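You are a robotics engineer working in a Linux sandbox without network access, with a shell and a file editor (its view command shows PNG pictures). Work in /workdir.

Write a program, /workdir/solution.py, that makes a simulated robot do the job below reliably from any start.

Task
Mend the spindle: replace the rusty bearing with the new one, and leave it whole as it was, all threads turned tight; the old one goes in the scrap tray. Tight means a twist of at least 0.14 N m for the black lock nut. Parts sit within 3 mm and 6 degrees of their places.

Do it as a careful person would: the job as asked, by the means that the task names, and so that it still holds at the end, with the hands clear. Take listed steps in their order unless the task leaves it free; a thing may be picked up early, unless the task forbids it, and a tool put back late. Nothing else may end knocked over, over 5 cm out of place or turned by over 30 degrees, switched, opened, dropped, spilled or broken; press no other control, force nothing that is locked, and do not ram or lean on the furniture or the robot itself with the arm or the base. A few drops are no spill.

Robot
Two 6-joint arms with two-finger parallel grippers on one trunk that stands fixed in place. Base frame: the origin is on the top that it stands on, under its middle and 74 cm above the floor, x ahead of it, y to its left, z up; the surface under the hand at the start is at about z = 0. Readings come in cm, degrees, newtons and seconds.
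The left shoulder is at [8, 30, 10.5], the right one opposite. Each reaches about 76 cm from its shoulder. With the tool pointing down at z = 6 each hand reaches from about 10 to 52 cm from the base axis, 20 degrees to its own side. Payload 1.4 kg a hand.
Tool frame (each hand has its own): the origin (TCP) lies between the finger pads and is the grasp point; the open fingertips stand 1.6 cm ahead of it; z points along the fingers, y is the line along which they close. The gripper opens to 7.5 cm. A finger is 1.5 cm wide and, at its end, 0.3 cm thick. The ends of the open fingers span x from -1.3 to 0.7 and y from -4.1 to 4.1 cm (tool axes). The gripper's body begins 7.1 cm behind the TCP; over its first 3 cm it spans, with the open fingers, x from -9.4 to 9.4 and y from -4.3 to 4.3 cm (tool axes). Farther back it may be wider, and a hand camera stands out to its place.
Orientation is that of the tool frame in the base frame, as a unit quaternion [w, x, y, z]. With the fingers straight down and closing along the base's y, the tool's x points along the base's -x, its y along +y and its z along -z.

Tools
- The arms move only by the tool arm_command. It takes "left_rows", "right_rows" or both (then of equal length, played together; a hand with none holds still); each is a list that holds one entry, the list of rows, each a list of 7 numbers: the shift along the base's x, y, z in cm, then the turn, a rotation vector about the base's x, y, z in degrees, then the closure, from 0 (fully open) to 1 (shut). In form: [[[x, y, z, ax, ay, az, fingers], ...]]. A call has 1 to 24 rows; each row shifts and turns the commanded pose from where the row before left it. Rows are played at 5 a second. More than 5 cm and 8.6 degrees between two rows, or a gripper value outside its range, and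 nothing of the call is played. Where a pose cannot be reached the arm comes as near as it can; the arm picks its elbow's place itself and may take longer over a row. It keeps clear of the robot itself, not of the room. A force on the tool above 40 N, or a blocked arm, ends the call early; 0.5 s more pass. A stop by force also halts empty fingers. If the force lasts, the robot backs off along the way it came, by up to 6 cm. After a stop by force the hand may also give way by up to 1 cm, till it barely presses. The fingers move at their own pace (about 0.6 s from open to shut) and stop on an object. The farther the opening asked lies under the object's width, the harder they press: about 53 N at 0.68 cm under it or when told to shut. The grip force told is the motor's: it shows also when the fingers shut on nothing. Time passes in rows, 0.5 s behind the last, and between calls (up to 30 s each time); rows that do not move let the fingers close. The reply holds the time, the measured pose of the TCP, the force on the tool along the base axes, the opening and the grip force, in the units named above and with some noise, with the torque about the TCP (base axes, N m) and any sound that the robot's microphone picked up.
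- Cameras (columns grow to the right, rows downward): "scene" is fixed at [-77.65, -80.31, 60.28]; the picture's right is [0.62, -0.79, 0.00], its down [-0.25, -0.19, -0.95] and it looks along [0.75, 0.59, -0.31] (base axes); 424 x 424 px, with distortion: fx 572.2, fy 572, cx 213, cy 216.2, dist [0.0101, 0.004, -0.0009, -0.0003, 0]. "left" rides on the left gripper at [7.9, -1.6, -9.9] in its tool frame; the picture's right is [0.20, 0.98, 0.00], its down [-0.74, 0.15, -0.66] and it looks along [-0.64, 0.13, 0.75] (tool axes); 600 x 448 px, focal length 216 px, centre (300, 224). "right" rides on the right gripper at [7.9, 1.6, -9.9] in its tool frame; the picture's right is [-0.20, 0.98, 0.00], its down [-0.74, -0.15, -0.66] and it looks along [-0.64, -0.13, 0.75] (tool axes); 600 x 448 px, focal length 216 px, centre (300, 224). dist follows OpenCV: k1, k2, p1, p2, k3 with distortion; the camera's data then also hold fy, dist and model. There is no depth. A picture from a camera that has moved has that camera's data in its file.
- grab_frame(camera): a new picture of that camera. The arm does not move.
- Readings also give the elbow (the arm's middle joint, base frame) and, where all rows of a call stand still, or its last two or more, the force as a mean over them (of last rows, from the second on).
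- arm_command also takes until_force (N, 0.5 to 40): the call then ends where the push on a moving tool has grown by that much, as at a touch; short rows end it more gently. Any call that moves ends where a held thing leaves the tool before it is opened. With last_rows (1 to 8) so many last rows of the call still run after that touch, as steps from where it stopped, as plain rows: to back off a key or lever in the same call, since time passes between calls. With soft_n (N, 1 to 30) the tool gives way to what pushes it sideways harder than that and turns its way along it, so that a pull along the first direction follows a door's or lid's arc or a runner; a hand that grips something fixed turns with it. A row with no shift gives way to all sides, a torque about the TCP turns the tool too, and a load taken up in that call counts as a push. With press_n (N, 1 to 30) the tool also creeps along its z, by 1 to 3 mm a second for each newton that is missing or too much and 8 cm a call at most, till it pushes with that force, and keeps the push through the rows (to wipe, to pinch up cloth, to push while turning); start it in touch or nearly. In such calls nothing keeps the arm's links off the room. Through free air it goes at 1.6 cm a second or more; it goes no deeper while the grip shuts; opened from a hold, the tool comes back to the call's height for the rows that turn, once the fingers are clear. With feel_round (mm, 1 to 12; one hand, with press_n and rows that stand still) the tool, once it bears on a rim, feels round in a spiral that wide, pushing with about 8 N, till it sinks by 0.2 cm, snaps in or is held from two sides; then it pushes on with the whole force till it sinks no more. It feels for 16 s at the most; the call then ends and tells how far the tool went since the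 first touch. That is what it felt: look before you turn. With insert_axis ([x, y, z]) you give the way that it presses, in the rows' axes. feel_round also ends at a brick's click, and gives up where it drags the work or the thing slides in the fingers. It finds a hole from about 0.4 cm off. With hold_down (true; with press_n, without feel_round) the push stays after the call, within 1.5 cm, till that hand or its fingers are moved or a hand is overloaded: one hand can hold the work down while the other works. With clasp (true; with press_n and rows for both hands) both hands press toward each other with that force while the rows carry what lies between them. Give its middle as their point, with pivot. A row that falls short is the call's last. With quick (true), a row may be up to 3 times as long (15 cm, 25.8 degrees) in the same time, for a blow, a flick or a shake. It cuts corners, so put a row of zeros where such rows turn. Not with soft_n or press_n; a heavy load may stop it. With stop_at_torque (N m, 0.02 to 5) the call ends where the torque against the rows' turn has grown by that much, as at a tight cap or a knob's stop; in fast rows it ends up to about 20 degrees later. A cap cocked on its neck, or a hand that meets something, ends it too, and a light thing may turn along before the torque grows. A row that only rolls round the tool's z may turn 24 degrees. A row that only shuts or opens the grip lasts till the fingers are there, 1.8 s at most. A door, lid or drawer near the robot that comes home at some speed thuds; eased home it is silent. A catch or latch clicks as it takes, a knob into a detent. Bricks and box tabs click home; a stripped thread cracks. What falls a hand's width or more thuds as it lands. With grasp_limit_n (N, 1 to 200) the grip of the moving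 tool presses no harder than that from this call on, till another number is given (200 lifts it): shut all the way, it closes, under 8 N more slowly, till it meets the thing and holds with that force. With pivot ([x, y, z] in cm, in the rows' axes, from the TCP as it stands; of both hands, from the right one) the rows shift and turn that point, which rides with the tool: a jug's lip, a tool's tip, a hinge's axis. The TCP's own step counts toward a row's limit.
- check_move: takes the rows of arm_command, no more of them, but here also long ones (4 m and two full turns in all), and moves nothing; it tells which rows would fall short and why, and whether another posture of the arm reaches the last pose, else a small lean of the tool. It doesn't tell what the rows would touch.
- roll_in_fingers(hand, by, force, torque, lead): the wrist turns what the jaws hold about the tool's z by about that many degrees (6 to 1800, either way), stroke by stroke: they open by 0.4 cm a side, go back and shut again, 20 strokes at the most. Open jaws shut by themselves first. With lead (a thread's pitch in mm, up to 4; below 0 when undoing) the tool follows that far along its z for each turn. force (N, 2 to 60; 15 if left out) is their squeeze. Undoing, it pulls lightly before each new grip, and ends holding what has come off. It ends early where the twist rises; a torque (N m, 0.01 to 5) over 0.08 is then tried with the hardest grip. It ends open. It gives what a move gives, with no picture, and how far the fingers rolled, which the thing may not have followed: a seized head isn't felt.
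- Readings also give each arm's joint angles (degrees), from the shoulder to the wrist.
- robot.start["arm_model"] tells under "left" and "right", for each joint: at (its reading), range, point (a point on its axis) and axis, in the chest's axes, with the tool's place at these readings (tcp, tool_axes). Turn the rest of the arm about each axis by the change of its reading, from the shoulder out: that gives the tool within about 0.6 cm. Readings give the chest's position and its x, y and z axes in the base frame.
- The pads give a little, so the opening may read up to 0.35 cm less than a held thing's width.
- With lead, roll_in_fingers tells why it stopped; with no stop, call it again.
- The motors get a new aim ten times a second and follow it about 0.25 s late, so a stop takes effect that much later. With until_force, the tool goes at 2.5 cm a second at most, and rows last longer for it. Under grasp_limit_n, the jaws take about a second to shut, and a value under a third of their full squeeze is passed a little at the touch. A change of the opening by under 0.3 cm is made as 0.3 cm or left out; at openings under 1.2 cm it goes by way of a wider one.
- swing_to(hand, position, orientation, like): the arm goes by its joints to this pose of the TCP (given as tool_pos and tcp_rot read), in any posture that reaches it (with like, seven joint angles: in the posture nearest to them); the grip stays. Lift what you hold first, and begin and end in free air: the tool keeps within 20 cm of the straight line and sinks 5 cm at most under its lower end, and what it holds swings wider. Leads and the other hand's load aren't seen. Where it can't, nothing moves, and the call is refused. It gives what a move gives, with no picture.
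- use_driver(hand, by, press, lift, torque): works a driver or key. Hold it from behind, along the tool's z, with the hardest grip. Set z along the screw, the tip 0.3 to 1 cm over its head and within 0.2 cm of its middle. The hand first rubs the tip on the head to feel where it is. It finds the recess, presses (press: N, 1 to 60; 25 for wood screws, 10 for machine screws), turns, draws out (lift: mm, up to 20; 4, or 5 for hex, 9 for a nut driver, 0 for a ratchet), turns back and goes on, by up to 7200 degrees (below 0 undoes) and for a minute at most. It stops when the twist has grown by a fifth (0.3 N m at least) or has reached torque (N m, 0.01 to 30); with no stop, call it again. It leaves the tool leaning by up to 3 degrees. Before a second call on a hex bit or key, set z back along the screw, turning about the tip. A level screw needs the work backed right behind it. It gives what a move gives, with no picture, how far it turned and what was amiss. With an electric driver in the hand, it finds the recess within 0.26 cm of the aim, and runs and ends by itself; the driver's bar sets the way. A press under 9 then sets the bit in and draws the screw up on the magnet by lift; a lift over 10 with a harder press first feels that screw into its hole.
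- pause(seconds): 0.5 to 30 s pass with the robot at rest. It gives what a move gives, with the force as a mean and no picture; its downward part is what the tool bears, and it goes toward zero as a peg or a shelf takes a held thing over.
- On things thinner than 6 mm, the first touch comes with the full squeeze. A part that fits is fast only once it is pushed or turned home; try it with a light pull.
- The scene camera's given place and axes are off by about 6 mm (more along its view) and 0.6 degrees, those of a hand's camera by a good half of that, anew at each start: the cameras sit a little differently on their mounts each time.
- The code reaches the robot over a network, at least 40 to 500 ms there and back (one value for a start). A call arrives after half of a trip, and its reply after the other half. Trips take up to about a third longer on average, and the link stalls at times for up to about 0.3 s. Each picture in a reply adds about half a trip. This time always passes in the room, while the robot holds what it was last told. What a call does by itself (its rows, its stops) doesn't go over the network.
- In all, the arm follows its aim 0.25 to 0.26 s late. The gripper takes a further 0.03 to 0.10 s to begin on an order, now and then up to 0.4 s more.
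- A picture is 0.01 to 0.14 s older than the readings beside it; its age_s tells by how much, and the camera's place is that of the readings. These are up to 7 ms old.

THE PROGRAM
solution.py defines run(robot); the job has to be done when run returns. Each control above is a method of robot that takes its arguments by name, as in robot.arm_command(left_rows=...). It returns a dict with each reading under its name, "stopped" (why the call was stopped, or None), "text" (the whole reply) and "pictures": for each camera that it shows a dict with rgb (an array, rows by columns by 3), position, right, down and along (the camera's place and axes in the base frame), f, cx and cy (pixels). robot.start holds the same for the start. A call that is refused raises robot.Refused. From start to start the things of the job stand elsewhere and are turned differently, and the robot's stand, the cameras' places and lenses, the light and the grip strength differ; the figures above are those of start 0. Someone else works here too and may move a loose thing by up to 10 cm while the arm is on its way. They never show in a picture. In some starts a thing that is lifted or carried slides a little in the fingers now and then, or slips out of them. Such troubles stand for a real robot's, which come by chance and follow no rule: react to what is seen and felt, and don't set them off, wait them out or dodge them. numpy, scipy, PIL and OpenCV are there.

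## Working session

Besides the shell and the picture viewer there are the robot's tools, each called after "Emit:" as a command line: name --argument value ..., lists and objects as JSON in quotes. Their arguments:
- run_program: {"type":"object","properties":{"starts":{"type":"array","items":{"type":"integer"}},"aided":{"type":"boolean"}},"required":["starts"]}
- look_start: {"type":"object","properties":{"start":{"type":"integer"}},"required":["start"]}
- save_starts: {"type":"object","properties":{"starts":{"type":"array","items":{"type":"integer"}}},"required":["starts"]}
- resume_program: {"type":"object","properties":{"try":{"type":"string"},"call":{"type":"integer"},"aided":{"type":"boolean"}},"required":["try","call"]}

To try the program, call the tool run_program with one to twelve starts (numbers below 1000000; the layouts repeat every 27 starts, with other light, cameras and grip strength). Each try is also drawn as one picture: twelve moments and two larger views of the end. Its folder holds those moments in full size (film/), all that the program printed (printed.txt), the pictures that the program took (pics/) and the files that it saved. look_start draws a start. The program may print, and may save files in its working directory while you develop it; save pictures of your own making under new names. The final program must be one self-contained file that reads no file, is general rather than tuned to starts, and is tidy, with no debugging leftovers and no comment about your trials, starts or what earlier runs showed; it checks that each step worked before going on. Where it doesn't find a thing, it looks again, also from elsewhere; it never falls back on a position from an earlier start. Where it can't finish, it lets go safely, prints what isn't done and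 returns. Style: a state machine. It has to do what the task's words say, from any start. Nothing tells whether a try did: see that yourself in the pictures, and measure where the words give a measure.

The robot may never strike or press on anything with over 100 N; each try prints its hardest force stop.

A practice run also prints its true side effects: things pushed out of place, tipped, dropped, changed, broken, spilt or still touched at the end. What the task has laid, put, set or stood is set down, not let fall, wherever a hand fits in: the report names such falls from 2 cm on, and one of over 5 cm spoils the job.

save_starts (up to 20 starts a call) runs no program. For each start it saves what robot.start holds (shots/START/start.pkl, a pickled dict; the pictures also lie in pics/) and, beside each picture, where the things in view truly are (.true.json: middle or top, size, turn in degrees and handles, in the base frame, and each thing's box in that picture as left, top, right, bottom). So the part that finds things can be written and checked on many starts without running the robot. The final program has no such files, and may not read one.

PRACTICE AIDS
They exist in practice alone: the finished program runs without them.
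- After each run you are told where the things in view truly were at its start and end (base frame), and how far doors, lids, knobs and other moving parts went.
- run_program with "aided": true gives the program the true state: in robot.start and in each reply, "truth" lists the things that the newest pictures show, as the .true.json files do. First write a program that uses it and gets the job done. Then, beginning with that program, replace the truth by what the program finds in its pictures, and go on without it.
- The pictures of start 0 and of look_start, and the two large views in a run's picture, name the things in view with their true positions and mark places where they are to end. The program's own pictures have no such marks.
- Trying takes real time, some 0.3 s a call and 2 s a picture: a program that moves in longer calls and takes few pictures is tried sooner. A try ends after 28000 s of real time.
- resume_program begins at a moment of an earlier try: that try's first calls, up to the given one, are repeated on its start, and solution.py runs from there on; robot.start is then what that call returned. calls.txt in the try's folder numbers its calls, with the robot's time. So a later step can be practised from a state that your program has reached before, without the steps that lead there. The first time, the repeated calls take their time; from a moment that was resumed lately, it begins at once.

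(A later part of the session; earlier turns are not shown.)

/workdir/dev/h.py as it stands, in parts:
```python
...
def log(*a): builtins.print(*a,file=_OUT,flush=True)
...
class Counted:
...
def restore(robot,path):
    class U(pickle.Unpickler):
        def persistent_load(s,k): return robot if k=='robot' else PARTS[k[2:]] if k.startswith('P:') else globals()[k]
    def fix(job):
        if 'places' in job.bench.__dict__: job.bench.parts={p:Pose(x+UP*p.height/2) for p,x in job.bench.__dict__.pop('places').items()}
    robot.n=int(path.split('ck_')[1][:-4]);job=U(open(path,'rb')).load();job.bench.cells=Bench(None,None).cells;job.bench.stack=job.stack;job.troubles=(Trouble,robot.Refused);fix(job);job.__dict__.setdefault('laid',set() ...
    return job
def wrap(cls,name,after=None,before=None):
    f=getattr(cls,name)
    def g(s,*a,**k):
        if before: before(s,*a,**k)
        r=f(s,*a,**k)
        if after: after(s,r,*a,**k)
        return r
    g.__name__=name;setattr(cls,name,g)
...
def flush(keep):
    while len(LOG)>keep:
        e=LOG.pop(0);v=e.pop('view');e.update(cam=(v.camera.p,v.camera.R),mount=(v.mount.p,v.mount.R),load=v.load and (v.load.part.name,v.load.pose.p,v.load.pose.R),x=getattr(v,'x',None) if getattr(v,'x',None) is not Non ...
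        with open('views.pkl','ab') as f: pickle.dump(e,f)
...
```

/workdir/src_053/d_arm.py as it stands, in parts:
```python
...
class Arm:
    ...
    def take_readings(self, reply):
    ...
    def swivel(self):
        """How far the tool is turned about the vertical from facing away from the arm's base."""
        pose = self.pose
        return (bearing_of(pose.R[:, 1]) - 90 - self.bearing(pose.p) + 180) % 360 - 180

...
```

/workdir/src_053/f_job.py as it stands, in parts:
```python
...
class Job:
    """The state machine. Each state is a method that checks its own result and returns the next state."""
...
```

```bash
cd /workdir && cat src/e_bench.py; cat dev/h.py; cat mk.sh; cat dev/mp.py dev/vw.py dev/tr.sh dev/s.sh dev/v.sh; ls dev
```

```text
# ------------------------------------------------------------------------------------- bench

class Bench:
    """What is known of the bench: where it is bare, and where the tray and the loose parts lie."""

    CELL = .5

    def __init__(self, calibration, stack):
        xs, ys = np.arange(-15, 60, self.CELL), np.arange(-70, 70, self.CELL)
        self.calibration, self.stack = calibration, stack
        self.cells = lattice(xs, ys, [0]).reshape(len(xs), len(ys), 3)
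        self.bare = np.zeros(self.cells.shape[:2], bool)
        self.parts, self.tray = {}, None             # the pose of each loose part's middle, and the tray's

    def note(self, view):
        near = span(self.cells, view.camera.p) < 1.7 * view.camera.p[2]
        self.bare |= near & (view.evidence(self.cells, view.bench) > 0)

    def is_bare(self, view, place):
        """Whether a fresh view still shows nothing round a place."""
        around = span(self.cells, place) < 4
        self.bare[around] &= view.evidence(self.cells[around], view.bench) > -.2
        return self.bare[around].mean() > .97

    def borne(self, part, pose, eye):
        """A pose seen from eye, but raised onto the spindle's plate if the part would otherwise lie in it."""
        inside = (np.abs(self.calibration.spindle().inverse().apply(pose.p)[:2]) < PLATE[:2] + .8).all()
        if inside and not is_askew(part, pose):
            return Pose(along_sight(eye, pose.p, PLATE[2] + part.height / 2))
        return pose

    def askew(self):
        """A known part that does not lie flat on the bench, if there is one."""
        return next((part for part, pose in self.parts.items() if is_askew(part, pose)), None)

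    def cluster(self, part):
        """A known part and those close beside it, the nearest first."""
        gap = lambda other: span(self.parts[other].p, self.parts[part].p) - other.radius - part.radius
        return sorted((other for other in self.parts if gap(other) < 2), key=gap)

    def covers(self, points, eye):
        """Which sight lines from eye to the points pass the spindle or a known part."""
        frame = self.calibration.spindle().inverse()
        covered = Solid([(0, 0, 3.9, 0, SHAFT_TOP)], PLATE + .5).blocks(frame.apply(points), frame.apply(eye))
        return np.any([covered] + [passes(part, pose, .5, points, eye) for part, pose in self.parts.items()], 0)

    def is_new(self, view, part, pose):
        """Whether a match is neither a known part seen again nor a piece of some larger thing."""
        eye, face = view.camera.p, pose.apply(UP * part.height / 2)
        rim = pose.apply(circle_edge(0, 0, -part.height / 2, part.radius, 24)[0])
        foot = rim[rim[:, 2] < rim[:, 2].min() + .2].mean(0)
        for other, known in self.parts.items():
            same_face = span(along_sight(eye, face, known.p[2] + other.height / 2), known.p) < 1.3
            if same_face or foot[2] < .65 and span(foot, known.p) < other.radius:
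                return False
        floor = along_sight(eye, pose.p, 0) + lattice(within(8, .25), within(8, .25), [0])
        halo = passes(part, pose, 1, floor, eye) & ~passes(part, pose, .35, floor, eye) & ~self.covers(floor, eye)
        evidence = view.evidence(floor[halo], view.ground(part))
        least = .72 if part is COLLAR else .25       # the port of a brass fitting looks much like the collar
        return evidence.sum() > least * max(15, np.abs(evidence).sum())

    def room(self, arm, margin):
        """How far each cell is from what hides the bench, negative within. This arm and the parts do not count."""
        bare = cv2.medianBlur((self.bare | (arm.reach(self.cells) < 17)).astype(np.uint8), 3)
        for part, pose in self.parts.items():
            bare[span(self.cells, pose.p) < part.radius + margin] = 1
        outside, inside = (cv2.distanceTransform(mask, cv2.DIST_L2, 5) for mask in (bare, 1 - bare))
        return (outside - inside) * self.CELL

    def roomiest_first(self, arm, options, width):
        """Some (pose, ...) options, with those last that bring the gripper near strange things ahead of the arm."""
        room, skin = self.room(arm, 1.5), Fingers(width).skin()
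        room[(arm.reach(self.cells) < 22) | (span(self.cells, self.calibration.spindle().p) < 12)] = np.inf
        room[self.cells[..., 0] < arm.chain.base[0] + 4] = np.inf

        def crowding(option):
            index = np.rint((option[0].apply(skin) - self.cells[0, 0])[:, :2] / self.CELL).astype(int)
            return -min(2, room[tuple(index.clip(0, np.subtract(room.shape, 1)).T)].min())

        return sorted(options, key=crowding)

    def spots(self, arm, pitch):
        """Places where this arm could lay its part down with the tool at some lean, the best first."""
        room, allowed = self.room(arm, 3), np.ones(self.bare.shape, bool)
        for part, pose in self.parts.items():
            allowed &= span(self.cells, pose.p) > part.radius + arm.load.part.radius + 3
        spindle, reach = self.calibration.spindle().p, arm.reach(self.cells)
        allowed &= (room > 4.5) & (reach > 17) & (reach < 36) & (span(self.cells, spindle) > 14)
        spots, room, reach = self.cells[allowed], room[allowed], reach[allowed]
        bearings = bearing_of((spots - arm.chain.base).T)
        room -= .15 * (25 - pitch)                   # the less the tool leans, the farther its body stands out
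        cost = (.15 * np.abs(bearings - arm.bearing(spindle)) + 1.2 * np.abs(reach - 25) + 8 * (24 - reach).clip(0)
                + 4 * (11 - room).clip(0) + 10 * (7 - room).clip(0))
        chosen = []
        for spot in spots[np.argsort(cost)][:3000]:
            if all(span(spot, other) > 2.5 for other in chosen):
                chosen.append(spot)
        return chosen[:12]

    def clearance(self, pose, width, target=None):
        """How far, sideways, a gripper at this pose keeps from all known things but the low ones at a target."""
        spindle = self.calibration.spindle()
        blocks = [(spindle, PLATE[:2], 0, 1.5)]
        blocks += [(spindle, 0, r, top + .7) for x, _, r, _, top in spindle_solid(self.stack).cylinders if not x]
        blocks += [(Pose(known.p), 0, part.radius, part.height) for part, known in self.parts.items()]
        if self.tray:
            blocks += [(self.tray @ Pose(TRAY * way), TRAY[:2] * (1 - np.abs(way[:2])), .3, TRAY[2])
                       for way in ([1, 0, 0], [-1, 0, 0], [0, 1, 0], [0, -1, 0])]
        skin, gaps = pose.apply(Fingers(width).skin()), [np.inf]
        for frame, half, radius, top in blocks:
            outside = lambda points: (np.abs(frame.inverse().apply(points)[..., :2]) - half).clip(0)
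            if target is None or top > 2 or np.linalg.norm(outside(target)) - radius > 1:
                gaps += list(np.linalg.norm(outside(skin[skin[:, 2] < top + .3]), axis=1) - radius)
        return min(gaps)

import pickle,builtins,time,zlib,traceback
np.set_printoptions(precision=2,suppress=True,linewidth=240)
_OUT=open('log.txt','w');LOG=[];G={}
def log(*a): builtins.print(*a,file=_OUT,flush=True)
def print(*a): log('!!!',*a);builtins.print(*a)
TN={'lock nut':'nut','thrust collar':'collar','toothed pulley':'pulley','flinger ring':'flinger','red bearing':'red bearing','spacer sleeve':'sleeve','rusty bearing':'rusty','new bearing':'new bearing'}
PARTS={p.name:p for p in MENDED+[RUSTY]}
class Counted:
    def __init__(s,r,n=0): s._r=r;s.n=n;s.start=r.start;s.Refused=r.Refused;s.last=r.start;s.truth={};s.pics=0
    def __getattr__(s,k):
        if k.startswith('_'): raise AttributeError(k)
        def call(**g):
            s.n+=1;r=getattr(s._r,k)(**g)
            if k=='grab_frame':
                s.pics+=1;s.frame=r
                for t in r.get('truth') or []:
                    if 'centre' in t: s.truth[t['name']]=t
                if s.pics==1: log('frame keys',list(r))
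            elif k!='check_move':
                s.last=r
                x=[l for l in r['text'].split('\n') if any(w in l for w in('reach','sound','heard','hears'))]
                if r['stopped'] or x: log('      STOP',s.n,r['stopped'],x)
            return r
        return call
def checkpoint(robot,job):
    class P(pickle.Pickler):
        def persistent_id(s,o):
            if isinstance(o,Counted): return 'robot'
            if isinstance(o,Part): return 'P:'+o.name
            if isinstance(o,type) and globals().get(o.__name__) is o and o.__module__ not in('scipy.spatial._qhull','scipy.spatial.transform._rotation','collections'): return o.__name__
    cells=job.bench.cells;job.bench.cells=None;tr=job.troubles;job.troubles=None;job.__dict__.pop('retract',0);lo=job.lookouts;job.lookouts=None
    with open('ck_%d.pkl'%robot.n,'wb') as f: P(f).dump(job)
    job.bench.cells=cells;job.troubles=tr;job.lookouts=lo
def restore(robot,path):
    class U(pickle.Unpickler):
        def persistent_load(s,k): return robot if k=='robot' else PARTS[k[2:]] if k.startswith('P:') else globals()[k]
    def fix(job):
        if 'places' in job.bench.__dict__: job.bench.parts={p:Pose(x+UP*p.height/2) for p,x in job.bench.__dict__.pop('places').items()}
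    robot.n=int(path.split('ck_')[1][:-4]);job=U(open(path,'rb')).load();job.bench.cells=Bench(None,None).cells;job.bench.stack=job.stack;job.troubles=(Trouble,robot.Refused);fix(job);job.__dict__.setdefault('laid',set())
    return job
def wrap(cls,name,after=None,before=None):
    f=getattr(cls,name)
    def g(s,*a,**k):
        if before: before(s,*a,**k)
        r=f(s,*a,**k)
        if after: after(s,r,*a,**k)
        return r
    g.__name__=name;setattr(cls,name,g)
def where(a):
    S=a.calibration.spindle().p;r=a.robot.last;h=a.hand
    p=a.load_place if a.load else a.pose.p;near=span(p,S)<5
    return '%s%s %s lag %s F %s w %.2f/%.0f'%('load' if a.load else 'tcp','-S' if near else '',p-S*near,a.pose_at(a.command).p-a.pose.p,np.array(r[h+'_wrist_force']),a.width,r[h+'_finger_force'])
def true(robot,part):
    for t in robot.frame.get('truth') or []:
        if TN[part.name] in t['name'] and 'centre' in t: return 'true %s tilt %s'%(np.array(t['centre'])-UP*part.height/2,t['tilt'])
    return ''
wrap(View,'is_in_tray',lambda v,r,p:log('   in_tray',r,p,v.evidence(circle_edge(*p[:2],1.1,3.45,40)[0],v.red).sum(),np.abs(v.evidence(circle_edge(*p[:2],1.1,3.45,40)[0],v.red)).sum()))
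def state_in(j):
    r=j.arm.robot;log('==',sys._getframe(1).f_locals['name'],'call',r.n,'t',r.last['t'],j.arm.hand,[p.name.split()[0] for p in j.stack],'rise %.2f'%j.rise,'load',j.arm.load and j.arm.load.part.name,'cpu %.0f'%time.process_time())
import sys
for n in 'retract find_spindle calibrate find_tray find_part unscrew take_off park scrap pick put_on take_sideways tip_over screw tighten recover finish give_up'.split():
    def mk(n): return lambda j:log('==',n,'call',j.arm.robot.n,'t',j.arm.robot.last['t'],j.arm.hand,[p.name.split()[0] for p in j.stack],'rise %.2f'%j.rise,'load',j.arm.load and j.arm.load.part.name,'cpu %.0f'%time.process_time()) or G.update(state=n)
    wrap(Job,n,before=mk(n))
wrap(Job,'decide',before=lambda j:checkpoint(j.arm.robot,j))
def looked(a,v):
    r=a.robot;d=dict(r.frame['pictures'][a.hand]);d['rgb']=cv2.imencode('.png',np.ascontiguousarray(d['rgb']))[1]
    j=G['job'];LOG.append(dict(n=r.n,state=G.get('state'),hand=a.hand,pic=d,truth=r.frame.get('truth'),view=v,w=a.width,q=a.q.copy(),stack=[p.name for p in j.stack],rise=j.rise))
    flush(1)
def flush(keep):
    while len(LOG)>keep:
        e=LOG.pop(0);v=e.pop('view');e.update(cam=(v.camera.p,v.camera.R),mount=(v.mount.p,v.mount.R),load=v.load and (v.load.part.name,v.load.pose.p,v.load.pose.R),x=getattr(v,'x',None) if getattr(v,'x',None) is not None else G['job'].calibration.x.copy())
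        with open('views.pkl','ab') as f: pickle.dump(e,f)
wrap(Arm,'look',looked)
_fit=fit_edges
def fit_edges(*a,**k): G['fit']=_fit(*a,**k);return G['fit']
wrap(View,'fit_spindle',lambda v,r,*a:G.update(fit=r))
_rate=View.rate
def rate(s,*a,**k): r=_rate(s,*a,**k);G['rate']=max(G.get('rate',0),r.max());return r
View.rate=rate
def sc(): return 'rate %.2f'%G.pop('rate',0)
def ft(): return 'sup %.2f/%d'%(G['fit'].support,G['fit'].count)
def spindled(a,r,v,s): v.x=a.calibration.x.copy();log('   spindle',a.robot.n,r>0,ft(),G['fit'].x,'S',a.calibration.x[:3])
wrap(Arm,'locate_spindle',spindled)
wrap(Arm,'locate_load',lambda a,r,v:log('   held',a.robot.n,r,sc(),ft(),G['fit'].x,'p',a.load.pose.p,'pitch %.1f'%a.load.pitch,where(a),true(a.robot,a.load.part)))
wrap(View,'match_askew',lambda v,r,p,pl:r and log('   askew',G['job'].arm.robot.n,p.name,r.p,r.R[:,2],true(G['job'].arm.robot,p)))
wrap(Bench,'is_new',lambda b,r,v,p,pose:log('   is_new',r,p.name,pose.p,getattr(v,'dbg',None)))
wrap(View,'match_flat',lambda v,r,p,pl,reach,*a:(r is not None or not a) and log('   match',G['job'].arm.robot.n,p.name,r and r.p-UP*p.height/2,'from',pl,sc(),ft(),true(G['job'].arm.robot,p)),lambda *a:G.pop('rate',0))
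wrap(View,'find_tray',lambda v,r:r and log('   tray',r.p,'%.0f'%bearing_of(r.R[:,0]),ft(),G['job'].arm.robot.truth.get('scrap tray',{}).get('centre')))
wrap(Job,'height_on_shaft',lambda j,r,v,p,l:log('   shaft',j.arm.robot.n,p.name,None if r is None else r-j.spindle,sc(),true(j.arm.robot,p)))
wrap(Job,'plan',lambda j,r,a,o,*x:log('   plan',r and r[1:],'call',a.robot.n))
wrap(Job,'stroke',lambda j,r,*a,**k:log('   stroke','%.0f'%r[0],r[1],'rise %.2f'%j.rise,where(j.arm),'Tz',j.arm.robot.last[j.arm.hand+'_ft_torque'][2]))
wrap(Job,'feel_for_shaft',lambda j,r,x:log('   feel %.2f'%x,where(j.arm)))
wrap(Arm,'slide',lambda a,r,*s,**k:('until_force' in k or not r or k.get('pace')==.5) and log('   slide',a.robot.n,r,k.get('until_force'),'miss',a.pose.p-s[-1].p,where(a)))
wrap(Arm,'settle',lambda a,r,g,*x:log('   settle',a.robot.n,a.robot.n-G['n0'],'miss',a.pose.p-g.p),lambda a,*x:G.update(n0=a.robot.n))
wrap(Arm,'grip',lambda a,r,p,*pl:log('   grip',p.name,'dw %.2f'%(a.width-2*p.radius),a.load.pose.p,'pitch %.1f'%a.load.pitch))
wrap(Arm,'spans',lambda a,r,p:r or log('   spans',p.name,a.width))
wrap(Arm,'release',before=lambda a,w:log('   release',where(a),'lag6 %.1f'%(a.command[5]-a.q[5]),'Tz',a.robot.last[a.hand+'_ft_torque'][2]))
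wrap(Arm,'calibrate_mount',lambda a,r,p:log('   mount',a.hand,a.mount_known))
RESUME=None
def run(robot):
    robot=Counted(robot)
    try:
        G['job']=job=restore(robot,RESUME) if RESUME else Job(robot)
        if RESUME: job.retract=job.decide
        job.run()
    except Exception: log(traceback.format_exc());raise
    finally:
        flush(0);log('END call',robot.n,'t',robot.last['t'],'pics',robot.pics,'cpu %.0f'%time.process_time())
#!/bin/bash
cat src/*.py "$@" > solution.py; python3 -m py_compile solution.py
import sys,glob,cv2,numpy as np
run=sys.argv[1];ims=[]
for n in sys.argv[2:]:
    f=glob.glob('runs/%s/pics/%03d_*.png'%(run,int(n)))[0];im=cv2.imread(f)
    cv2.putText(im,f.split('/')[-1],(5,20),0,.6,(0,255,255),2);ims.append(im)
k=3 if len(ims)>4 else 2
while len(ims)%k: ims.append(ims[0]*0)
M=np.vstack([np.hstack(ims[i:i+k]) for i in range(0,len(ims),k)])
cv2.imwrite('/tmp/v.png',M)
exec(open('/workdir/dev/load.py').read())
def views(d):
    out=[]
    with open(f'/workdir/runs/{d}/views.pkl','rb') as f:
        while True:
            try: e=pickle.load(f)
            except EOFError: break
            e['pic']['rgb']=cv2.imdecode(e['pic']['rgb'],1);out.append(e)
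    return out
PARTS={p.name:p for p in MENDED+[RUSTY]}
def mkview(e):
    load=e['load'] and Load(PARTS[e['load'][0]],Pose(*e['load'][1:]))
    return View(e['pic'],Pose(*e['cam']),Pose(*e['mount']),e['w'],load)
if __name__=='__main__' and len(sys.argv)>2:
    vs=views(sys.argv[1]);ns=[int(a) for a in sys.argv[2:]]
    cv2.imwrite('/tmp/v.png',tile([crop(e['pic']['rgb'],0,0,600,448,1,label='%d %s %s'%(e['n'],e['hand'],e['state'])) for e in vs if e['n'] in ns],2 if len(ns)<5 else 3))
#!/bin/bash
for r in "$@"; do echo "### $r"; dev/v.sh $r/log.txt | grep -v "settle\|frame keys" | sed 's/np.float32//g; s/ cpu.*//; s/ S \[.*//' | grep -B${B:-7} -A${A:-2} '!!!' | cut -c1-165; done
#!/bin/bash
for r in "$@"; do dev/v.sh $r/log.txt | grep -v "spindle\|frame keys\|settle\|RESUME\|shaft\|slide\|release\|is_new True" | sed 's/ lag \[[^]]*\]//; s/np.float32//g; s/ F \[[^]]*\]//; s/ cpu.*//' | cut -c1-150 | head -${N:-24}; done
#!/bin/bash
# compact log view
sed -e 's/\[.rusty.*\] rise/rise/; s/\[.new.*\] rise/rise/; s/stopped in row \([0-9]*\) ([a-z]* hand): the force on the tool changed by as much as was asked.*/F/; s/; the commanded pose[a-z ,]*//; s/  */ /g; s/np.float64//g; s/\[ /[/g; s/ \]/]/g' "$1" | grep -v "STOP [0-9]* F$"
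base.py
cal1.pkl
cal8.pkl
dry.py
e1.py
e2.py
e3.py
e4.py
e5.py
e6.py
e7.py
e8.py
e9.py
ed.py
f1.py
f2.py
f3.py
fit0.py
g.pkl
g1.py
h.py
init.pkl
j1.py
j2.py
k1.py
lg.py
load.py
m1.py
m2.py
mkt.py
mont.py
mounts.pkl
mp.py
o1.py
p1.py
q1.py
q10.py
q11.py
q12.py
q13.py
q14.py
q2.py
q3.py
q4.py
q5.py
q6.py
q7.py
q8.py
q9.py
r1.py
s.sh
solution_053.py
t2.py
t_ask.py
t_ask2.py
t_ask3.py
t_col.py
t_fall.py
t_fall2.py
t_map.py
t_mov.py
t_reach.py
t_ring.py
tr.sh
v.sh
v1.py
v2.py
vis.py
vw.py
x1.py
x2.py
x3.py
x4.py
x5.py
x6.py
xp.py
```

```bash
cd /workdir && python3 dev/mp.py 053_start139 74 79 81 99 101 104 107 115 118 && sed -n 28,60p runs/053_start139/calls.txt | tr '\n' ';'; cat runs/053_start139/printed.txt; ./mk.sh dev/h.py
```

```text
take_off: the lock nut sticks on the shaft
unscrew: the fingers missed the nut
unscrew: the fingers missed the nut
unscrew: the fingers missed the nut
unscrew: the fingers missed the nut
unscrew: the fingers missed the nut
unscrew: the fingers missed the nut
Not done: the rusty bearing is not in the scrap tray; the new bearing is not on the spindle; the lock nut has not been tightened.Traceback (most recent call last):
  File "/workdir/dev/mp.py", line 4, in <module>
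    f=glob.glob('runs/%s/pics/%03d_*.png'%(run,int(n)))[0];im=cv2.imread(f)
      ~~~~~~~~~~~~~~~~~~~~~~~~~~~~~~~~~~~~~~~~~~~~~~~~~^^^
IndexError: list index out of range
```

View /tmp/v.png

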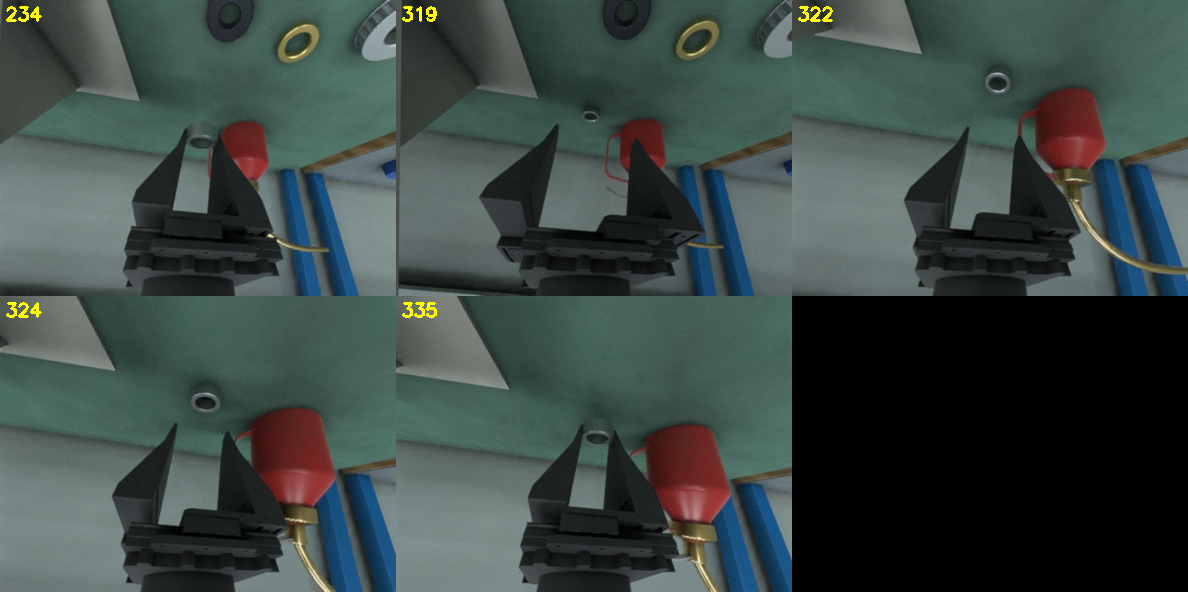

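Emit:
run_program --starts '[133,139]' --aided true

```text
start 133: the program ran to its end; ended at 452 s after 234 calls; force stops 0; side effects: none; picture: runs/054_start133/film.png
truly, at the start (base frame, cm): new bearing middle [16.1, 23.9, 0.7], turned 75.0 degrees; steel spacer sleeve middle [14.0, 5.0, 9.3], turned -90.0 degrees; red bearing middle [14.0, 5.0, 10.6], turned -90.0 degrees; black flinger ring middle [14.0, 5.0, 11.7], turned -90.0 degrees; toothed pulley middle [14.0, 5.0, 12.9], turned -90.0 degrees; brass thrust collar middle [14.0, 5.0, 14.1], turned -90.0 degrees; black lock nut middle [14.0, 5.0, 15.2], turned -90.0 degrees; rusty bearing middle [14.0, 5.0, 7.9], turned -90.0 degrees; yellow-marked valve body middle [34.5, -43.0, 2.5], turned -90.0 degrees; leaflet middle [41.6, 14.6, 13.3], turned -99.0 degrees; scrap tray middle [21.0, -25.0, 1.5], turned -90.0 degrees; oil can middle [47.0, 50.0, 9.3], turned -90.0 degrees
truly, at the end (base frame, cm): new bearing middle [16.1, 23.9, 0.7], turned 75.0 degrees; steel spacer sleeve middle [8.6, 56.3, 0.7], turned 61.0 degrees; black flinger ring middle [14.9, 52.7, 0.5], turned 45.0 degrees; toothed pulley middle [22.0, 49.0, 0.8], turned 26.0 degrees; brass thrust collar middle [25.1, 17.0, 0.4], turned -54.0 degrees; rusty bearing middle [20.9, -25.2, 1.1], turned -169.0 degrees; scrap top [21.0, -25.0, 0.4], turned -90.0 degrees; scrap tray middle [21.0, -25.0, 1.5], turned -90.0 degrees; yellow-marked valve body middle [34.5, -43.0, 2.5], turned -90.0 degrees; leaflet middle [41.6, 14.6, 13.3], turned -99.0 degrees
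pick: the right arm was stopped on its way
pick: the right arm was stopped on its way
pick: the right arm was stopped on its way
pick: the right arm was stopped on its way
pick: the right arm was stopped on its way
pick: the right arm was stopped on its way
Not done: the new bearing is not on the spindle; the spacer sleeve is not on the spindle; the red bearing is not on the spindle; the flinger ring is not on the spindle; the toothed pulley is not on the spindle; the thrust collar is not on the spindle; the lock nut is not on the spindle; the lock nut has not been tightened.

start 139: the program ran to its end; ended at 1098 s after 516 calls; force stops 0; side effects: none; picture: runs/054_start139/film.png
truly, at the start (base frame, cm): new bearing middle [23.3, 3.6, 0.7], turned -91.0 degrees; steel spacer sleeve middle [14.0, -10.0, 9.3], turned -90.0 degrees; red bearing middle [14.0, -10.0, 10.6], turned -90.0 degrees; black flinger ring middle [14.0, -10.0, 11.7], turned -90.0 degrees; toothed pulley middle [14.0, -10.0, 12.9], turned -90.0 degrees; brass thrust collar middle [14.0, -10.0, 14.1], turned -90.0 degrees; black lock nut middle [14.0, -10.0, 15.2], turned -90.0 degrees; rusty bearing middle [14.0, -10.0, 7.9], turned -90.0 degrees; scrap top [21.0, -40.0, 0.4], turned -90.0 degrees; oil can middle [47.0, 35.0, 9.3], turned -90.0 degrees; scrap tray middle [21.0, -40.0, 1.5], turned -90.0 degrees; leaflet middle [42.8, -10.8, 13.3], turned -81.0 degrees; yellow-marked valve body middle [34.5, -58.0, 2.5], turned -90.0 degrees
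truly, at the end (base frame, cm): new bearing middle [14.0, -10.0, 7.9], turned -113.0 degrees; steel spacer sleeve middle [14.0, -10.0, 9.3], turned -95.0 degrees; red bearing middle [14.0, -10.0, 10.6], turned -91.0 degrees; black flinger ring middle [14.0, -10.0, 11.7], turned -94.0 degrees; toothed pulley middle [14.0, -10.0, 12.9], turned -91.0 degrees; brass thrust collar middle [14.0, -10.0, 14.1], turned -91.0 degrees; black lock nut middle [14.0, -10.0, 15.2], turned -52.0 degrees; rusty bearing middle [20.7, -40.1, 1.1], turned 149.0 degrees; scrap top [21.0, -40.0, 0.4], turned -90.0 degrees; scrap tray middle [21.0, -40.0, 1.5], turned -90.0 degrees; oil can middle [47.0, 35.0, 9.3], turned -90.0 degrees; leaflet middle [42.8, -10.8, 13.3], turned -81.0 degrees; yellow-marked valve body middle [34.5, -58.0, 2.5], turned -90.0 degrees
pick: the spacer sleeve has left the fingers
The spindle is mended and the rusty bearing is in the scrap tray.
```

```bash
cd /workdir && dev/v.sh runs/054_start133/log.txt | grep -n "" | sed 's/ cpu.*//' | cut -c1-330 | tail -60
```

```text
196:== scrap call 203 t 414.2 right [] rise 0.00 load rusty bearing
197: plan (array([0. , 0. , 0.4]), (-20.0)) call 205
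198: held 207 True rate 0.66 sup 0.60/177 [-0. 0. -0. 0.22] p [0.11 -0.03 1.53] pitch 26.0 load [20.41 -25.69 9.54] lag [0.18 -0.08 0.08] F [1.1 2.1 2.] w 4.52/47 true [20.9 -24.8 10.1] tilt 1
199: tray [20.2 -25.92 -0.16] -2 sup 0.93/104 [21.0, -25.0, 1.5]
200: held 209 True rate 0.62 sup 0.58/177 [-0.03 0.01 0.01 0.06] p [0.13 -0.03 1.5] pitch 26.1 load [20.08 -26.12 4.83] lag [0.24 0.02 0.07] F [1.4 1.6 1.7] w 4.52/47 true [20.7 -25.3 5.3] tilt 2
201: in_tray True [20.2 -25.92 0.4] 28.0 28.0
202: slide 210 True 15 miss [-0.15 0.09 -0.22] load [20.02 -25.83 1.67] lag [0.05 0.1 -0.1] F [-1.5 1.8 1.5] w 4.52/47
203: settle 210 0 miss [-0.15 0.09 0.08]
204: slide 211 True 9 miss [-0.1 -0.1 0.05] load [20.08 -26.03 -0.06] lag [0.23 -0.07 -0.13] F [-0.5 1.1 3.8] w 4.52/48
205: slide 212 True 9 miss [-0.08 -0.06 0.02] load [20.12 -25.98 -0.08] lag [0.3 0.11 -0.14] F [0.3 1. 3.9] w 4.52/47
206: slide 213 False 9 miss [-0.11 -0.05 0.45] load [20.08 -25.97 -0.15] lag [0.33 0.1 -0.1] F [-1.6 -0.4 1.1] w 4.52/47
207: release load [20.08 -25.97 -0.15] lag [0.33 0.1 -0.1] F [-1.6 -0.4 1.1] w 4.52/47 lag6 0.3 Tz 0.01
208: STOP 216 None ["right hand out of reach, approached as far as the arm can: row 2 (row 2: the arm would meet the robot's body; short by 1.1 cm and 0.0 degrees)"]
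209: slide 216 False None miss [-0.25 -0.11 -4.56] tcp [19.28 -26.01 1.85] lag [0. 0. 0.] F [-2. -1.3 -2.4] w 5.62/0
210: match 217 rusty bearing [20.05 -25.94 -0.13] from [20.08 -25.97 0.55] rate 0.59 sup 0.52/190 true [20.9 -25.2 0.4] tilt 0
211: in_tray True [20.05 -25.94 0.57] 20.0 20.0
212:== pick call 217 t 433.9 right [] rise 0.00 load None
213: STOP 218 None ["right hand out of reach, approached as far as the arm can: row 1 (row 1: the arm would meet the robot's body; short by 1.0 cm and 0.0 degrees)"]
214: slide 218 False None miss [-3.73 4.01 -19.14] tcp [19.28 -26.01 1.86] lag [0. 0. 0.] F [-1.7 -0.8 -2.6] w 5.62/0
215:!!! pick: the right arm was stopped on its way
216:== recover call 218 t 435.0 right [] rise 0.00 load None
217: STOP 220 None ["right hand out of reach, approached as far as the arm can: row 2 (row 2: the arm would meet the robot's body; short by 0.5 cm and 0.0 degrees)"]
218: slide 220 False 25 miss [0. 0. -3.02] tcp [19.34 -26.01 1.98] lag [0. 0. 0.] F [-2.6 -0.2 -2.2] w 6.40/0
219:== pick call 220 t 437.4 right [] rise 0.00 load None
220: STOP 221 None ["right hand out of reach, approached as far as the arm can: row 1 (row 1: the arm would meet the robot's body; short by 1.0 cm and 0.0 degrees)"]
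221: slide 221 False None miss [-3.66 4.01 -19.03] tcp [19.35 -26.01 1.97] lag [0. 0. 0.] F [-2.8 0. -2.9] w 6.40/0
222:!!! pick: the right arm was stopped on its way
223:== recover call 221 t 438.2 right [] rise 0.00 load None
224: STOP 223 None ["right hand out of reach, approached as far as the arm can: row 2 (row 2: the arm would meet the robot's body; short by 0.6 cm and 0.0 degrees)"]
225: slide 223 False 25 miss [0. 0. -3.] tcp [19.35 -26. 2.] lag [0. 0. 0.] F [-1.7 0.1 -2.2] w 7.22/0
226:== pick call 223 t 440.7 right [] rise 0.00 load None
227: STOP 224 None ["right hand out of reach, approached as far as the arm can: row 1 (row 1: the arm would meet the robot's body; short by 1.0 cm and 0.0 degrees)"]
228: slide 224 False None miss [-3.65 4.02 -19.] tcp [19.36 -26. 2.] lag [0. 0. 0.] F [-1.3 0.5 -2.6] w 7.22/0
229:!!! pick: the right arm was stopped on its way
230:== recover call 224 t 441.5 right [] rise 0.00 load None
231: STOP 226 None ["right hand out of reach, approached as far as the arm can: row 2 (row 2: the arm would meet the robot's body; short by 0.6 cm and 0.0 degrees)"]
232: slide 226 False 25 miss [0.01 0. -2.97] tcp [19.37 -26. 2.03] lag [0. 0. 0.] F [-2. 0.1 -1.4] w 7.49/0
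233:== pick call 226 t 444.3 right [] rise 0.00 load None
234: STOP 227 None ["right hand out of reach, approached as far as the arm can: row 1 (row 1: the arm would meet the robot's body; short by 0.9 cm and 0.0 degrees)"]
235: slide 227 False None miss [-3.64 4.03 -18.97] tcp [19.37 -25.99 2.03] lag [0. 0. 0.] F [-1.2 -0.5 -1.8] w 7.49/0
236:!!! pick: the right arm was stopped on its way
237:== recover call 227 t 445.1 right [] rise 0.00 load None
238: STOP 229 None ["right hand out of reach, approached as far as the arm can: row 1 (row 1: the arm would meet the robot's body; short by 0.3 cm and 0.0 degrees)"]
239: slide 229 False 25 miss [0.01 0. -2.95] tcp [19.38 -25.99 2.05] lag [0. 0. 0.] F [-1.6 -0.6 -1.9] w 7.49/0
240:== pick call 229 t 447.1 right [] rise 0.00 load None
241: STOP 230 None ["right hand out of reach, approached as far as the arm can: row 1 (row 1: the arm would meet the robot's body; short by 1.0 cm and 0.0 degrees)"]
242: slide 230 False None miss [-3.63 4.03 -18.95] tcp [19.38 -25.99 2.05] lag [0. 0. 0.] F [-1. -0.2 -2.2] w 7.49/0
243:!!! pick: the right arm was stopped on its way
244:== recover call 230 t 447.9 right [] rise 0.00 load None
245: STOP 232 None ["right hand out of reach, approached as far as the arm can: row 2 (row 2: the arm would meet the robot's body; short by 0.6 cm and 0.0 degrees)"]
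246: slide 232 False 25 miss [-0. -0. -2.94] tcp [19.39 -25.99 2.06] lag [0. 0. 0.] F [-0.8 0.4 -2.2] w 7.49/0
247:== pick call 232 t 450.1 right [] rise 0.00 load None
248: STOP 233 None ["right hand out of reach, approached as far as the arm can: row 1 (row 1: the arm would meet the robot's body; short by 0.9 cm and 0.0 degrees)"]
249: slide 233 False None miss [-3.62 4.03 -18.93] tcp [19.39 -25.99 2.07] lag [0. 0. 0.] F [-1.8 0. -2.1] w 7.49/0
250:!!! pick: the right arm was stopped on its way
251:== give_up call 233 t 451.0 right [] rise 0.00 load None
252: STOP 234 None ["right hand out of reach, approached as far as the arm can: row 1 (row 1: the arm would meet the robot's body; short by 0.9 cm and 0.0 degrees)"]
253: slide 234 False None miss [-3.61 4.04 -18.93] tcp [19.4 -25.98 2.07] lag [0. 0. 0.] F [-1.5 -0.7 -1.7] w 7.49/0
254:!!! Not done: the new bearing is not on the spindle; the spacer sleeve is not on the spindle; the red bearing is not on the spindle; the flinger ring is not on the spindle; the toothed pulley is not on the spindle; the thrust collar is not on the spindle; the lock nut is not on the spindle; the lock nut has not been tightene
255:END call 234 t 451.8 pics 58
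```

```bash
cd /workdir && ls runs/053_start139/pics | grep png | tr '\n' ' '; dev/v.sh runs/054_start139/log.txt | sed 's/ cpu.*//' | cut -c1-200 | sed -n '/== unscrew/,/== park/p' | head -70
```

```text
000_left.png 000_right.png 000_scene.png 010_left.png 014_right.png 017_right.png 020_right.png 022_right.png 025_right.png 027_right.png 030_right.png 033_right.png 036_right.png 040_left.png 043_left.png 045_left.png 048_left.png 050_left.png 053_left.png 055_left.png 059_right.png 061_right.png 071_right.png 082_right.png 091_right.png 097_right.png 103_left.png 105_left.png 125_left.png 127_left.png 131_right.png 134_right.png 143_right.png 146_right.png 157_right.png 162_right.png 169_right.png 174_right.png 181_right.png 185_right.png 191_right.png 196_right.png == unscrew call 42 t 135.4 left rise 0.00 load None
 spindle 45 True sup 0.73/665 [-0.01 0.05 0. -0.2 0. -0.32] S [14.67 -9.73 1.52]
 settle 46 1 miss [0.18 0.08 0.02]
 slide 47 True 15 miss [-0.22 -0.08 0.06] tcp-S [-0.22 -0.08 15.98] lag [-0.23 -0.11 -0.35] F [1. -1.5 -0.5] w 5.76/0
 spindle 48 True sup 0.75/663 [0.08 0.08 0.02 0.07 -0.19 -0.3] S [14.64 -9.78 1.5]
 shaft 48 lock nut [-0.08 -0.08 14.65] rate 0.75 true [14. -10. 14.6] tilt 0
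 settle 49 0 miss [-0.15 0.01 -0.02]
 stroke 220 True rise 0.14 tcp-S [0.13 -0.14 16.15] lag [-0.03 -0.33 -0.14] F [0.1 3.3 2.5] w 3.58/43 Tz -0.08
 settle 51 0 miss [-0.08 -0.08 -0.02]
 stroke 220 True rise 0.23 tcp-S [0.02 -0.12 16.23] lag [0.09 -0.36 -0.15] F [-0.5 3.1 2.5] w 3.65/45 Tz -0.12
 settle 53 0 miss [0.12 0.07 0.04]
 stroke 219 True rise 0.32 tcp-S [-0.09 -0.13 16.29] lag [-0.05 -0.3 -0.21] F [1. 2.9 3.3] w 3.68/30 Tz -0.07
 spindle 55 True sup 0.65/660 [0.18 0.07 -0.05 -0.12 -0.02 -0.31] S [14.65 -9.84 1.56]
 shaft 55 lock nut [0. -0.08 14.95] rate 0.63 true [14. -10. 14.8] tilt 0
 settle 56 0 miss [-0.14 0.05 0.05]
 stroke 220 True rise 0.44 tcp-S [0.15 -0.03 16.45] lag [-0.22 -0.38 -0.22] F [0.7 1.9 2.5] w 3.62/26 Tz -0.07
 settle 58 0 miss [-0.05 -0.04 0.05]
 stroke 220 True rise 0.53 tcp-S [0.01 -0.01 16.44] lag [-0.05 -0.4 -0.13] F [2.4 4.2 3.7] w 3.68/30 Tz -0.07
 settle 60 0 miss [-0.02 -0.01 0.13]
 stroke 220 True rise 0.63 tcp-S [-0.02 -0.01 16.71] lag [-0.02 -0.4 -0.34] F [2.5 3.9 4.8] w 3.68/31 Tz -0.07
 spindle 62 True sup 0.64/672 [0.15 -0.09 -0.01 -0.16 -0.02 -0.43] S [14.64 -9.88 1.57]
 shaft 62 lock nut [-0.08 -0.08 15.1] rate 0.64 true [14. -10. 15.1] tilt 0
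 settle 63 0 miss [-0.1 0.01 0.11]
 stroke 220 True rise 0.59 tcp-S [0.09 -0.04 16.61] lag [-0.14 -0.37 -0.26] F [1.1 0.9 3.] w 3.62/26 Tz -0.04
 settle 65 0 miss [-0.03 0.04 0.1]
 stroke 221 True rise 0.68 tcp-S [0.09 -0.03 16.58] lag [-0.14 -0.38 -0.16] F [1.9 4.9 3.7] w 3.68/30 Tz -0.06
 settle 67 0 miss [-0.06 -0.06 0.]
 stroke 220 True rise 0.78 tcp-S [0.01 -0.02 16.62] lag [0.04 0.07 -0.12] F [1.4 1.7 3.1] w 3.68/30 Tz -0.06
 spindle 69 True sup 0.72/669 [0.14 -0.04 -0.06 -0.14 -0.06 -0.31] S [14.63 -9.9 1.58]
 shaft 69 lock nut [0.08 -0.08 15.55] rate 0.56 true [14. -10. 15.4] tilt 0
 settle 70 0 miss [-0.08 0.02 0.11]
 stroke 221 True rise 0.90 tcp-S [0.09 -0.05 16.87] lag [-0.14 -0.36 -0.23] F [1.6 3.4 4.2] w 3.62/26 Tz -0.05
 spindle 72 True sup 0.72/672 [0.09 -0.02 -0.04 -0.05 0.01 -0.21] S [14.62 -9.92 1.58]
 shaft 72 lock nut [0. -0.08 15.55] rate 0.53 true [14. -10. 15.5] tilt 1
== take_off call 74 t 241.6 right rise 0.90 load None
 spindle 77 True sup 0.70/638 [0.09 0.02 -0.03 0.06 -0.03 -0.04] S [14.62 -9.92 1.57]
 shaft 77 lock nut [0. -0.08 15.4] rate 0.65 true [14. -10. 15.5] tilt 0
 slide 78 True 15 miss [-0.17 -0.1 -0.16] tcp-S [-0.28 0.41 18.87] lag [0.02 -0.15 -0.63] F [0.9 -0.3 2.] w 5.28/0
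 spindle 79 True sup 0.67/643 [0.03 0.01 -0.03 -0.01 0. -0.06] S [14.62 -9.92 1.57]
 settle 79 0 miss [-0.16 -0.1 0.21]
 slide 80 True 12 miss [0.13 -0.09 -0.27] tcp-S [0.02 0.42 17.07] lag [0.2 0.14 0.4] F [1.2 -5.1 2.7] w 5.28/0
 settle 81 1 miss [-0.14 -0.05 -0.1]
 grip lock nut dw -0.11 [0.02 0. 1.24] pitch 25.1
 slide 83 True 16 miss [0.03 0.12 -0.2] load-S [0.03 0.14 16.9] lag [0.02 -0.09 0.1] F [-0.9 4.6 -4.4] w 3.65/52
 held 84 True rate 0.66 sup 0.67/88 [0.18 0.04 0.02 0.33] p [-0.15 0.04 1.3] pitch 25.5 load-S [0.11 -0.02 16.91] lag [0.02 -0.09 0.1] F [-0.9 4.6 -4.4] w 3.65/52 true [14. -9.9 16.9] tilt 1
== park call 84 t 260.2 left rise 0.00 load lock nut
```

```bash
cd /workdir && python3 dev/mp.py 053_start139 91 97 103 105 125 127 131 134 143 && cat runs/053_start139/calls.txt | grep grab | tr '\n' ';'; head -5 runs/053_start139/calls.txt; ls runs/053_start139 runs/053_start139/film
```

```text
8 17.5 s grab_frame;11 36.9 s grab_frame;13 53.0 s grab_frame;15 68.9 s grab_frame;17 71.2 s grab_frame;19 74.3 s grab_frame;21 78.1 s grab_frame;23 81.5 s grab_frame;25 89.2 s grab_frame;27 98.4 s grab_frame;30 111.2 s grab_frame;32 117.1 s grab_frame;34 120.1 s grab_frame;36 123.9 s grab_frame;38 127.9 s grab_frame;40 132.0 s grab_frame;42 135.7 s grab_frame;45 142.8 s grab_frame;47 146.2 s grab_frame;54 171.8 s grab_frame;62 199.4 s grab_frame;69 226.7 s grab_frame;74 245.0 s grab_frame;79 259.1 s grab_frame;81 261.6 s grab_frame;99 289.6 s grab_frame;101 293.3 s grab_frame;104 302.5 s grab_frame;107 306.7 s grab_frame;115 322.1 s grab_frame;118 326.4 s grab_frame;128 347.8 s grab_frame;132 353.4 s grab_frame;139 367.9 s grab_frame;143 373.4 s grab_frame;150 387.5 s grab_frame;153 391.5 s grab_frame;159 404.6 s grab_frame;163 410.3 s grab_frame;1 1.9 s arm_command
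2 4.8 s arm_command
3 6.7 s arm_command
4 8.6 s arm_command
5 11.5 s arm_command
runs/053_start139:
calls.txt
film
film.png
pics
printed.txt
solution.py

runs/053_start139/film:
00_0s.png
01_33s.png
02_74s.png
03_98s.png
04_124s.png
05_146s.png
06_184s.png
07_221s.png
08_264s.png
09_315s.png
10_370s.png
11_428s.png
```

View /tmp/v.png

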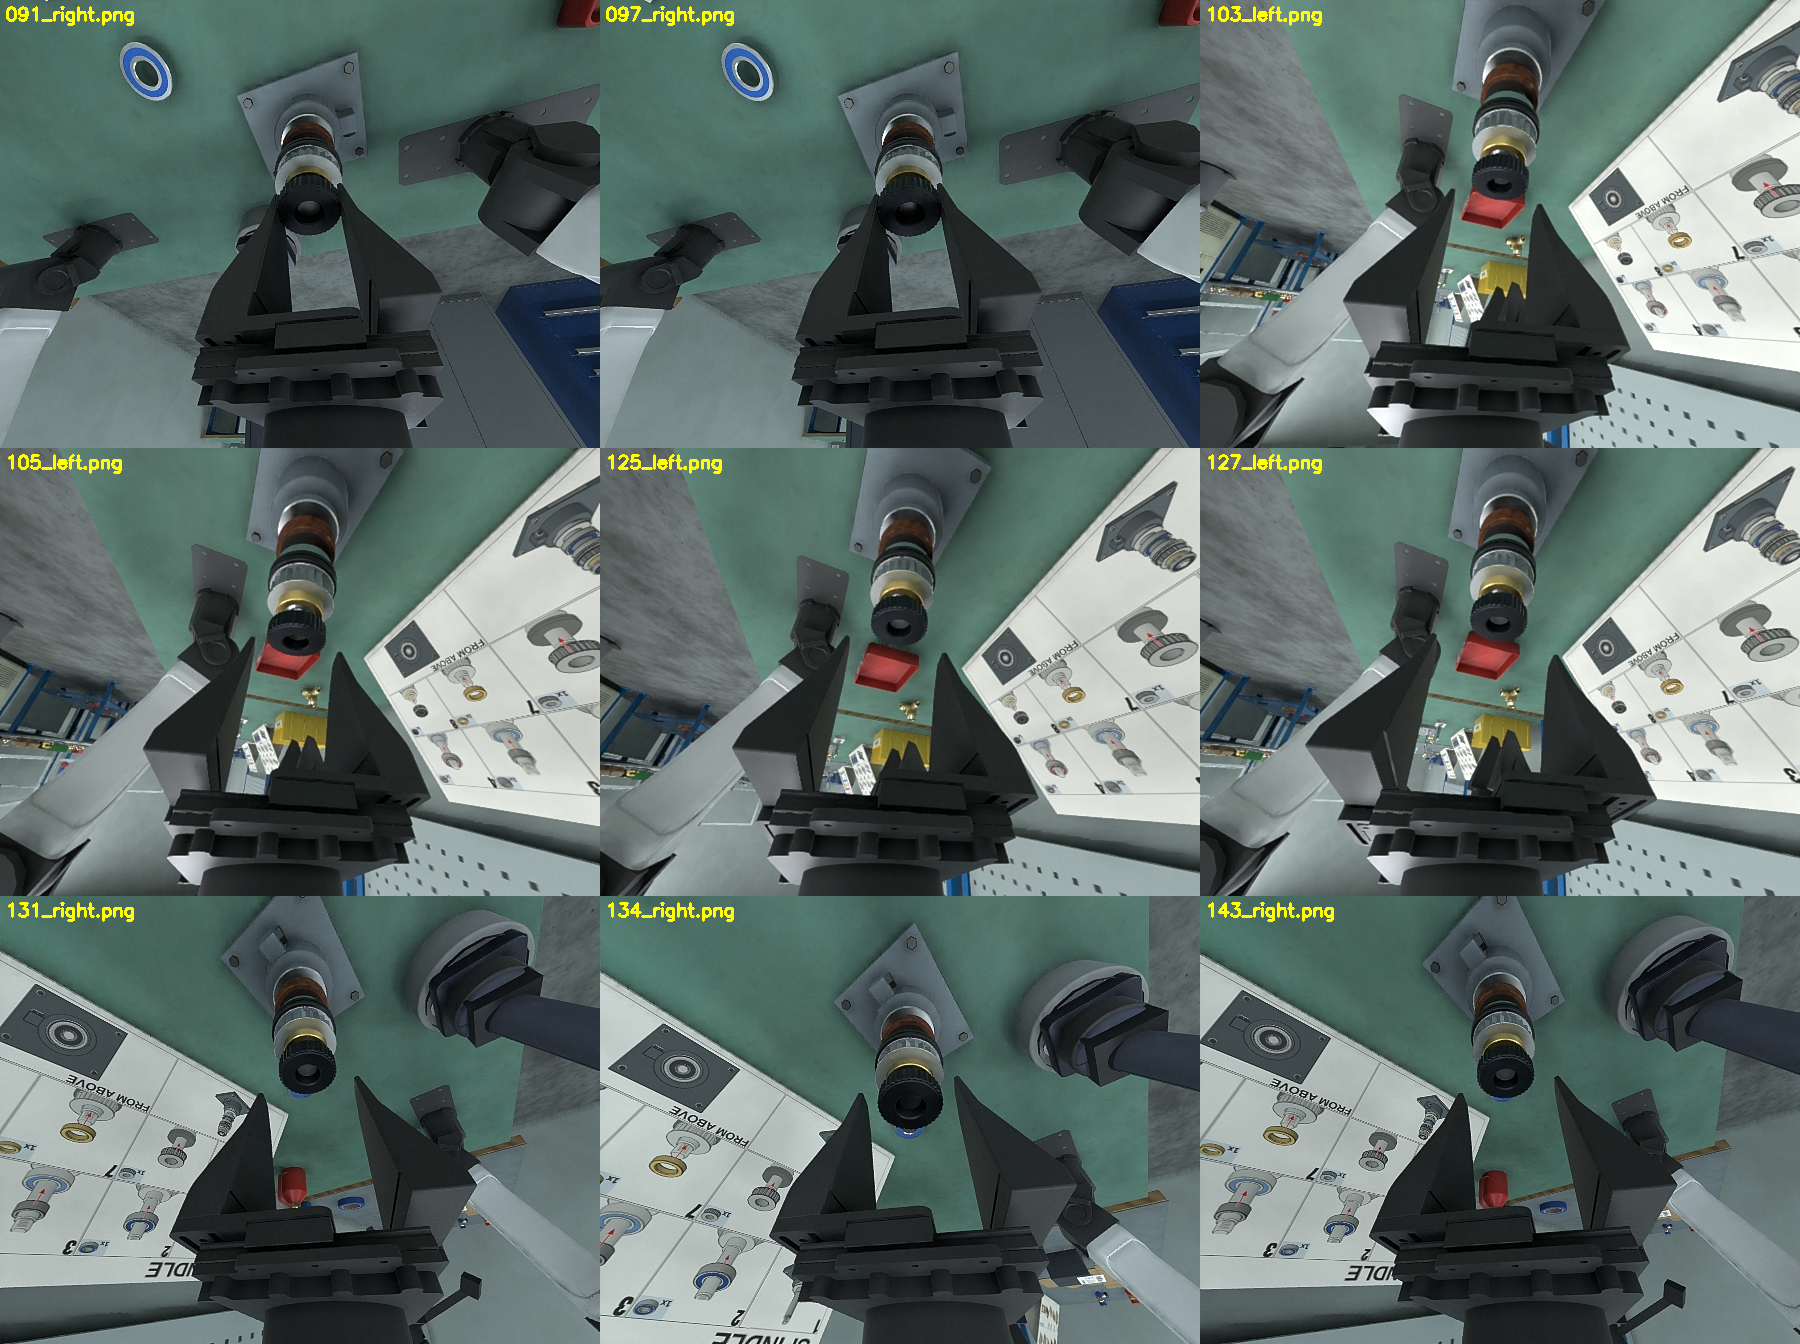

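```bash
cd /workdir && cat > dev/x7.py <<'E'
def run(robot):
    robot=Counted(robot)
    try:
        G['job']=job=restore(robot,'/workdir/runs/054_start139/ck_42.pkl');robot.n=101
        for a in (job.left,job.right): a.take_readings(robot.start);a.command=a.q.copy();a.opening=a.width
        job.arm=job.left;job.rise=.9
        wrap(Arm,'twist',lambda a,r,*x,**k:log('   twist',r,a.robot.n,'swivel %.0f'%a.swivel(),a.q,a.width,a.squeeze,a.robot.last['text'][:900] if not r else ''))
        job.retract=job.decide;Job.MOST_STATES=8;Job.give_up=lambda s:None
        job.run()
    except Exception: log(traceback.format_exc());raise
    finally:
        flush(0);log('END call',robot.n,'t',robot.last['t'])
E
./mk.sh dev/h.py dev/x7.py; ls runs/054_start139/ck_* | head -3; ls runs/054_start139/ck_42.pkl
```

```text
runs/054_start139/ck_102.pkl
runs/054_start139/ck_111.pkl
runs/054_start139/ck_119.pkl
runs/054_start139/ck_42.pkl
```

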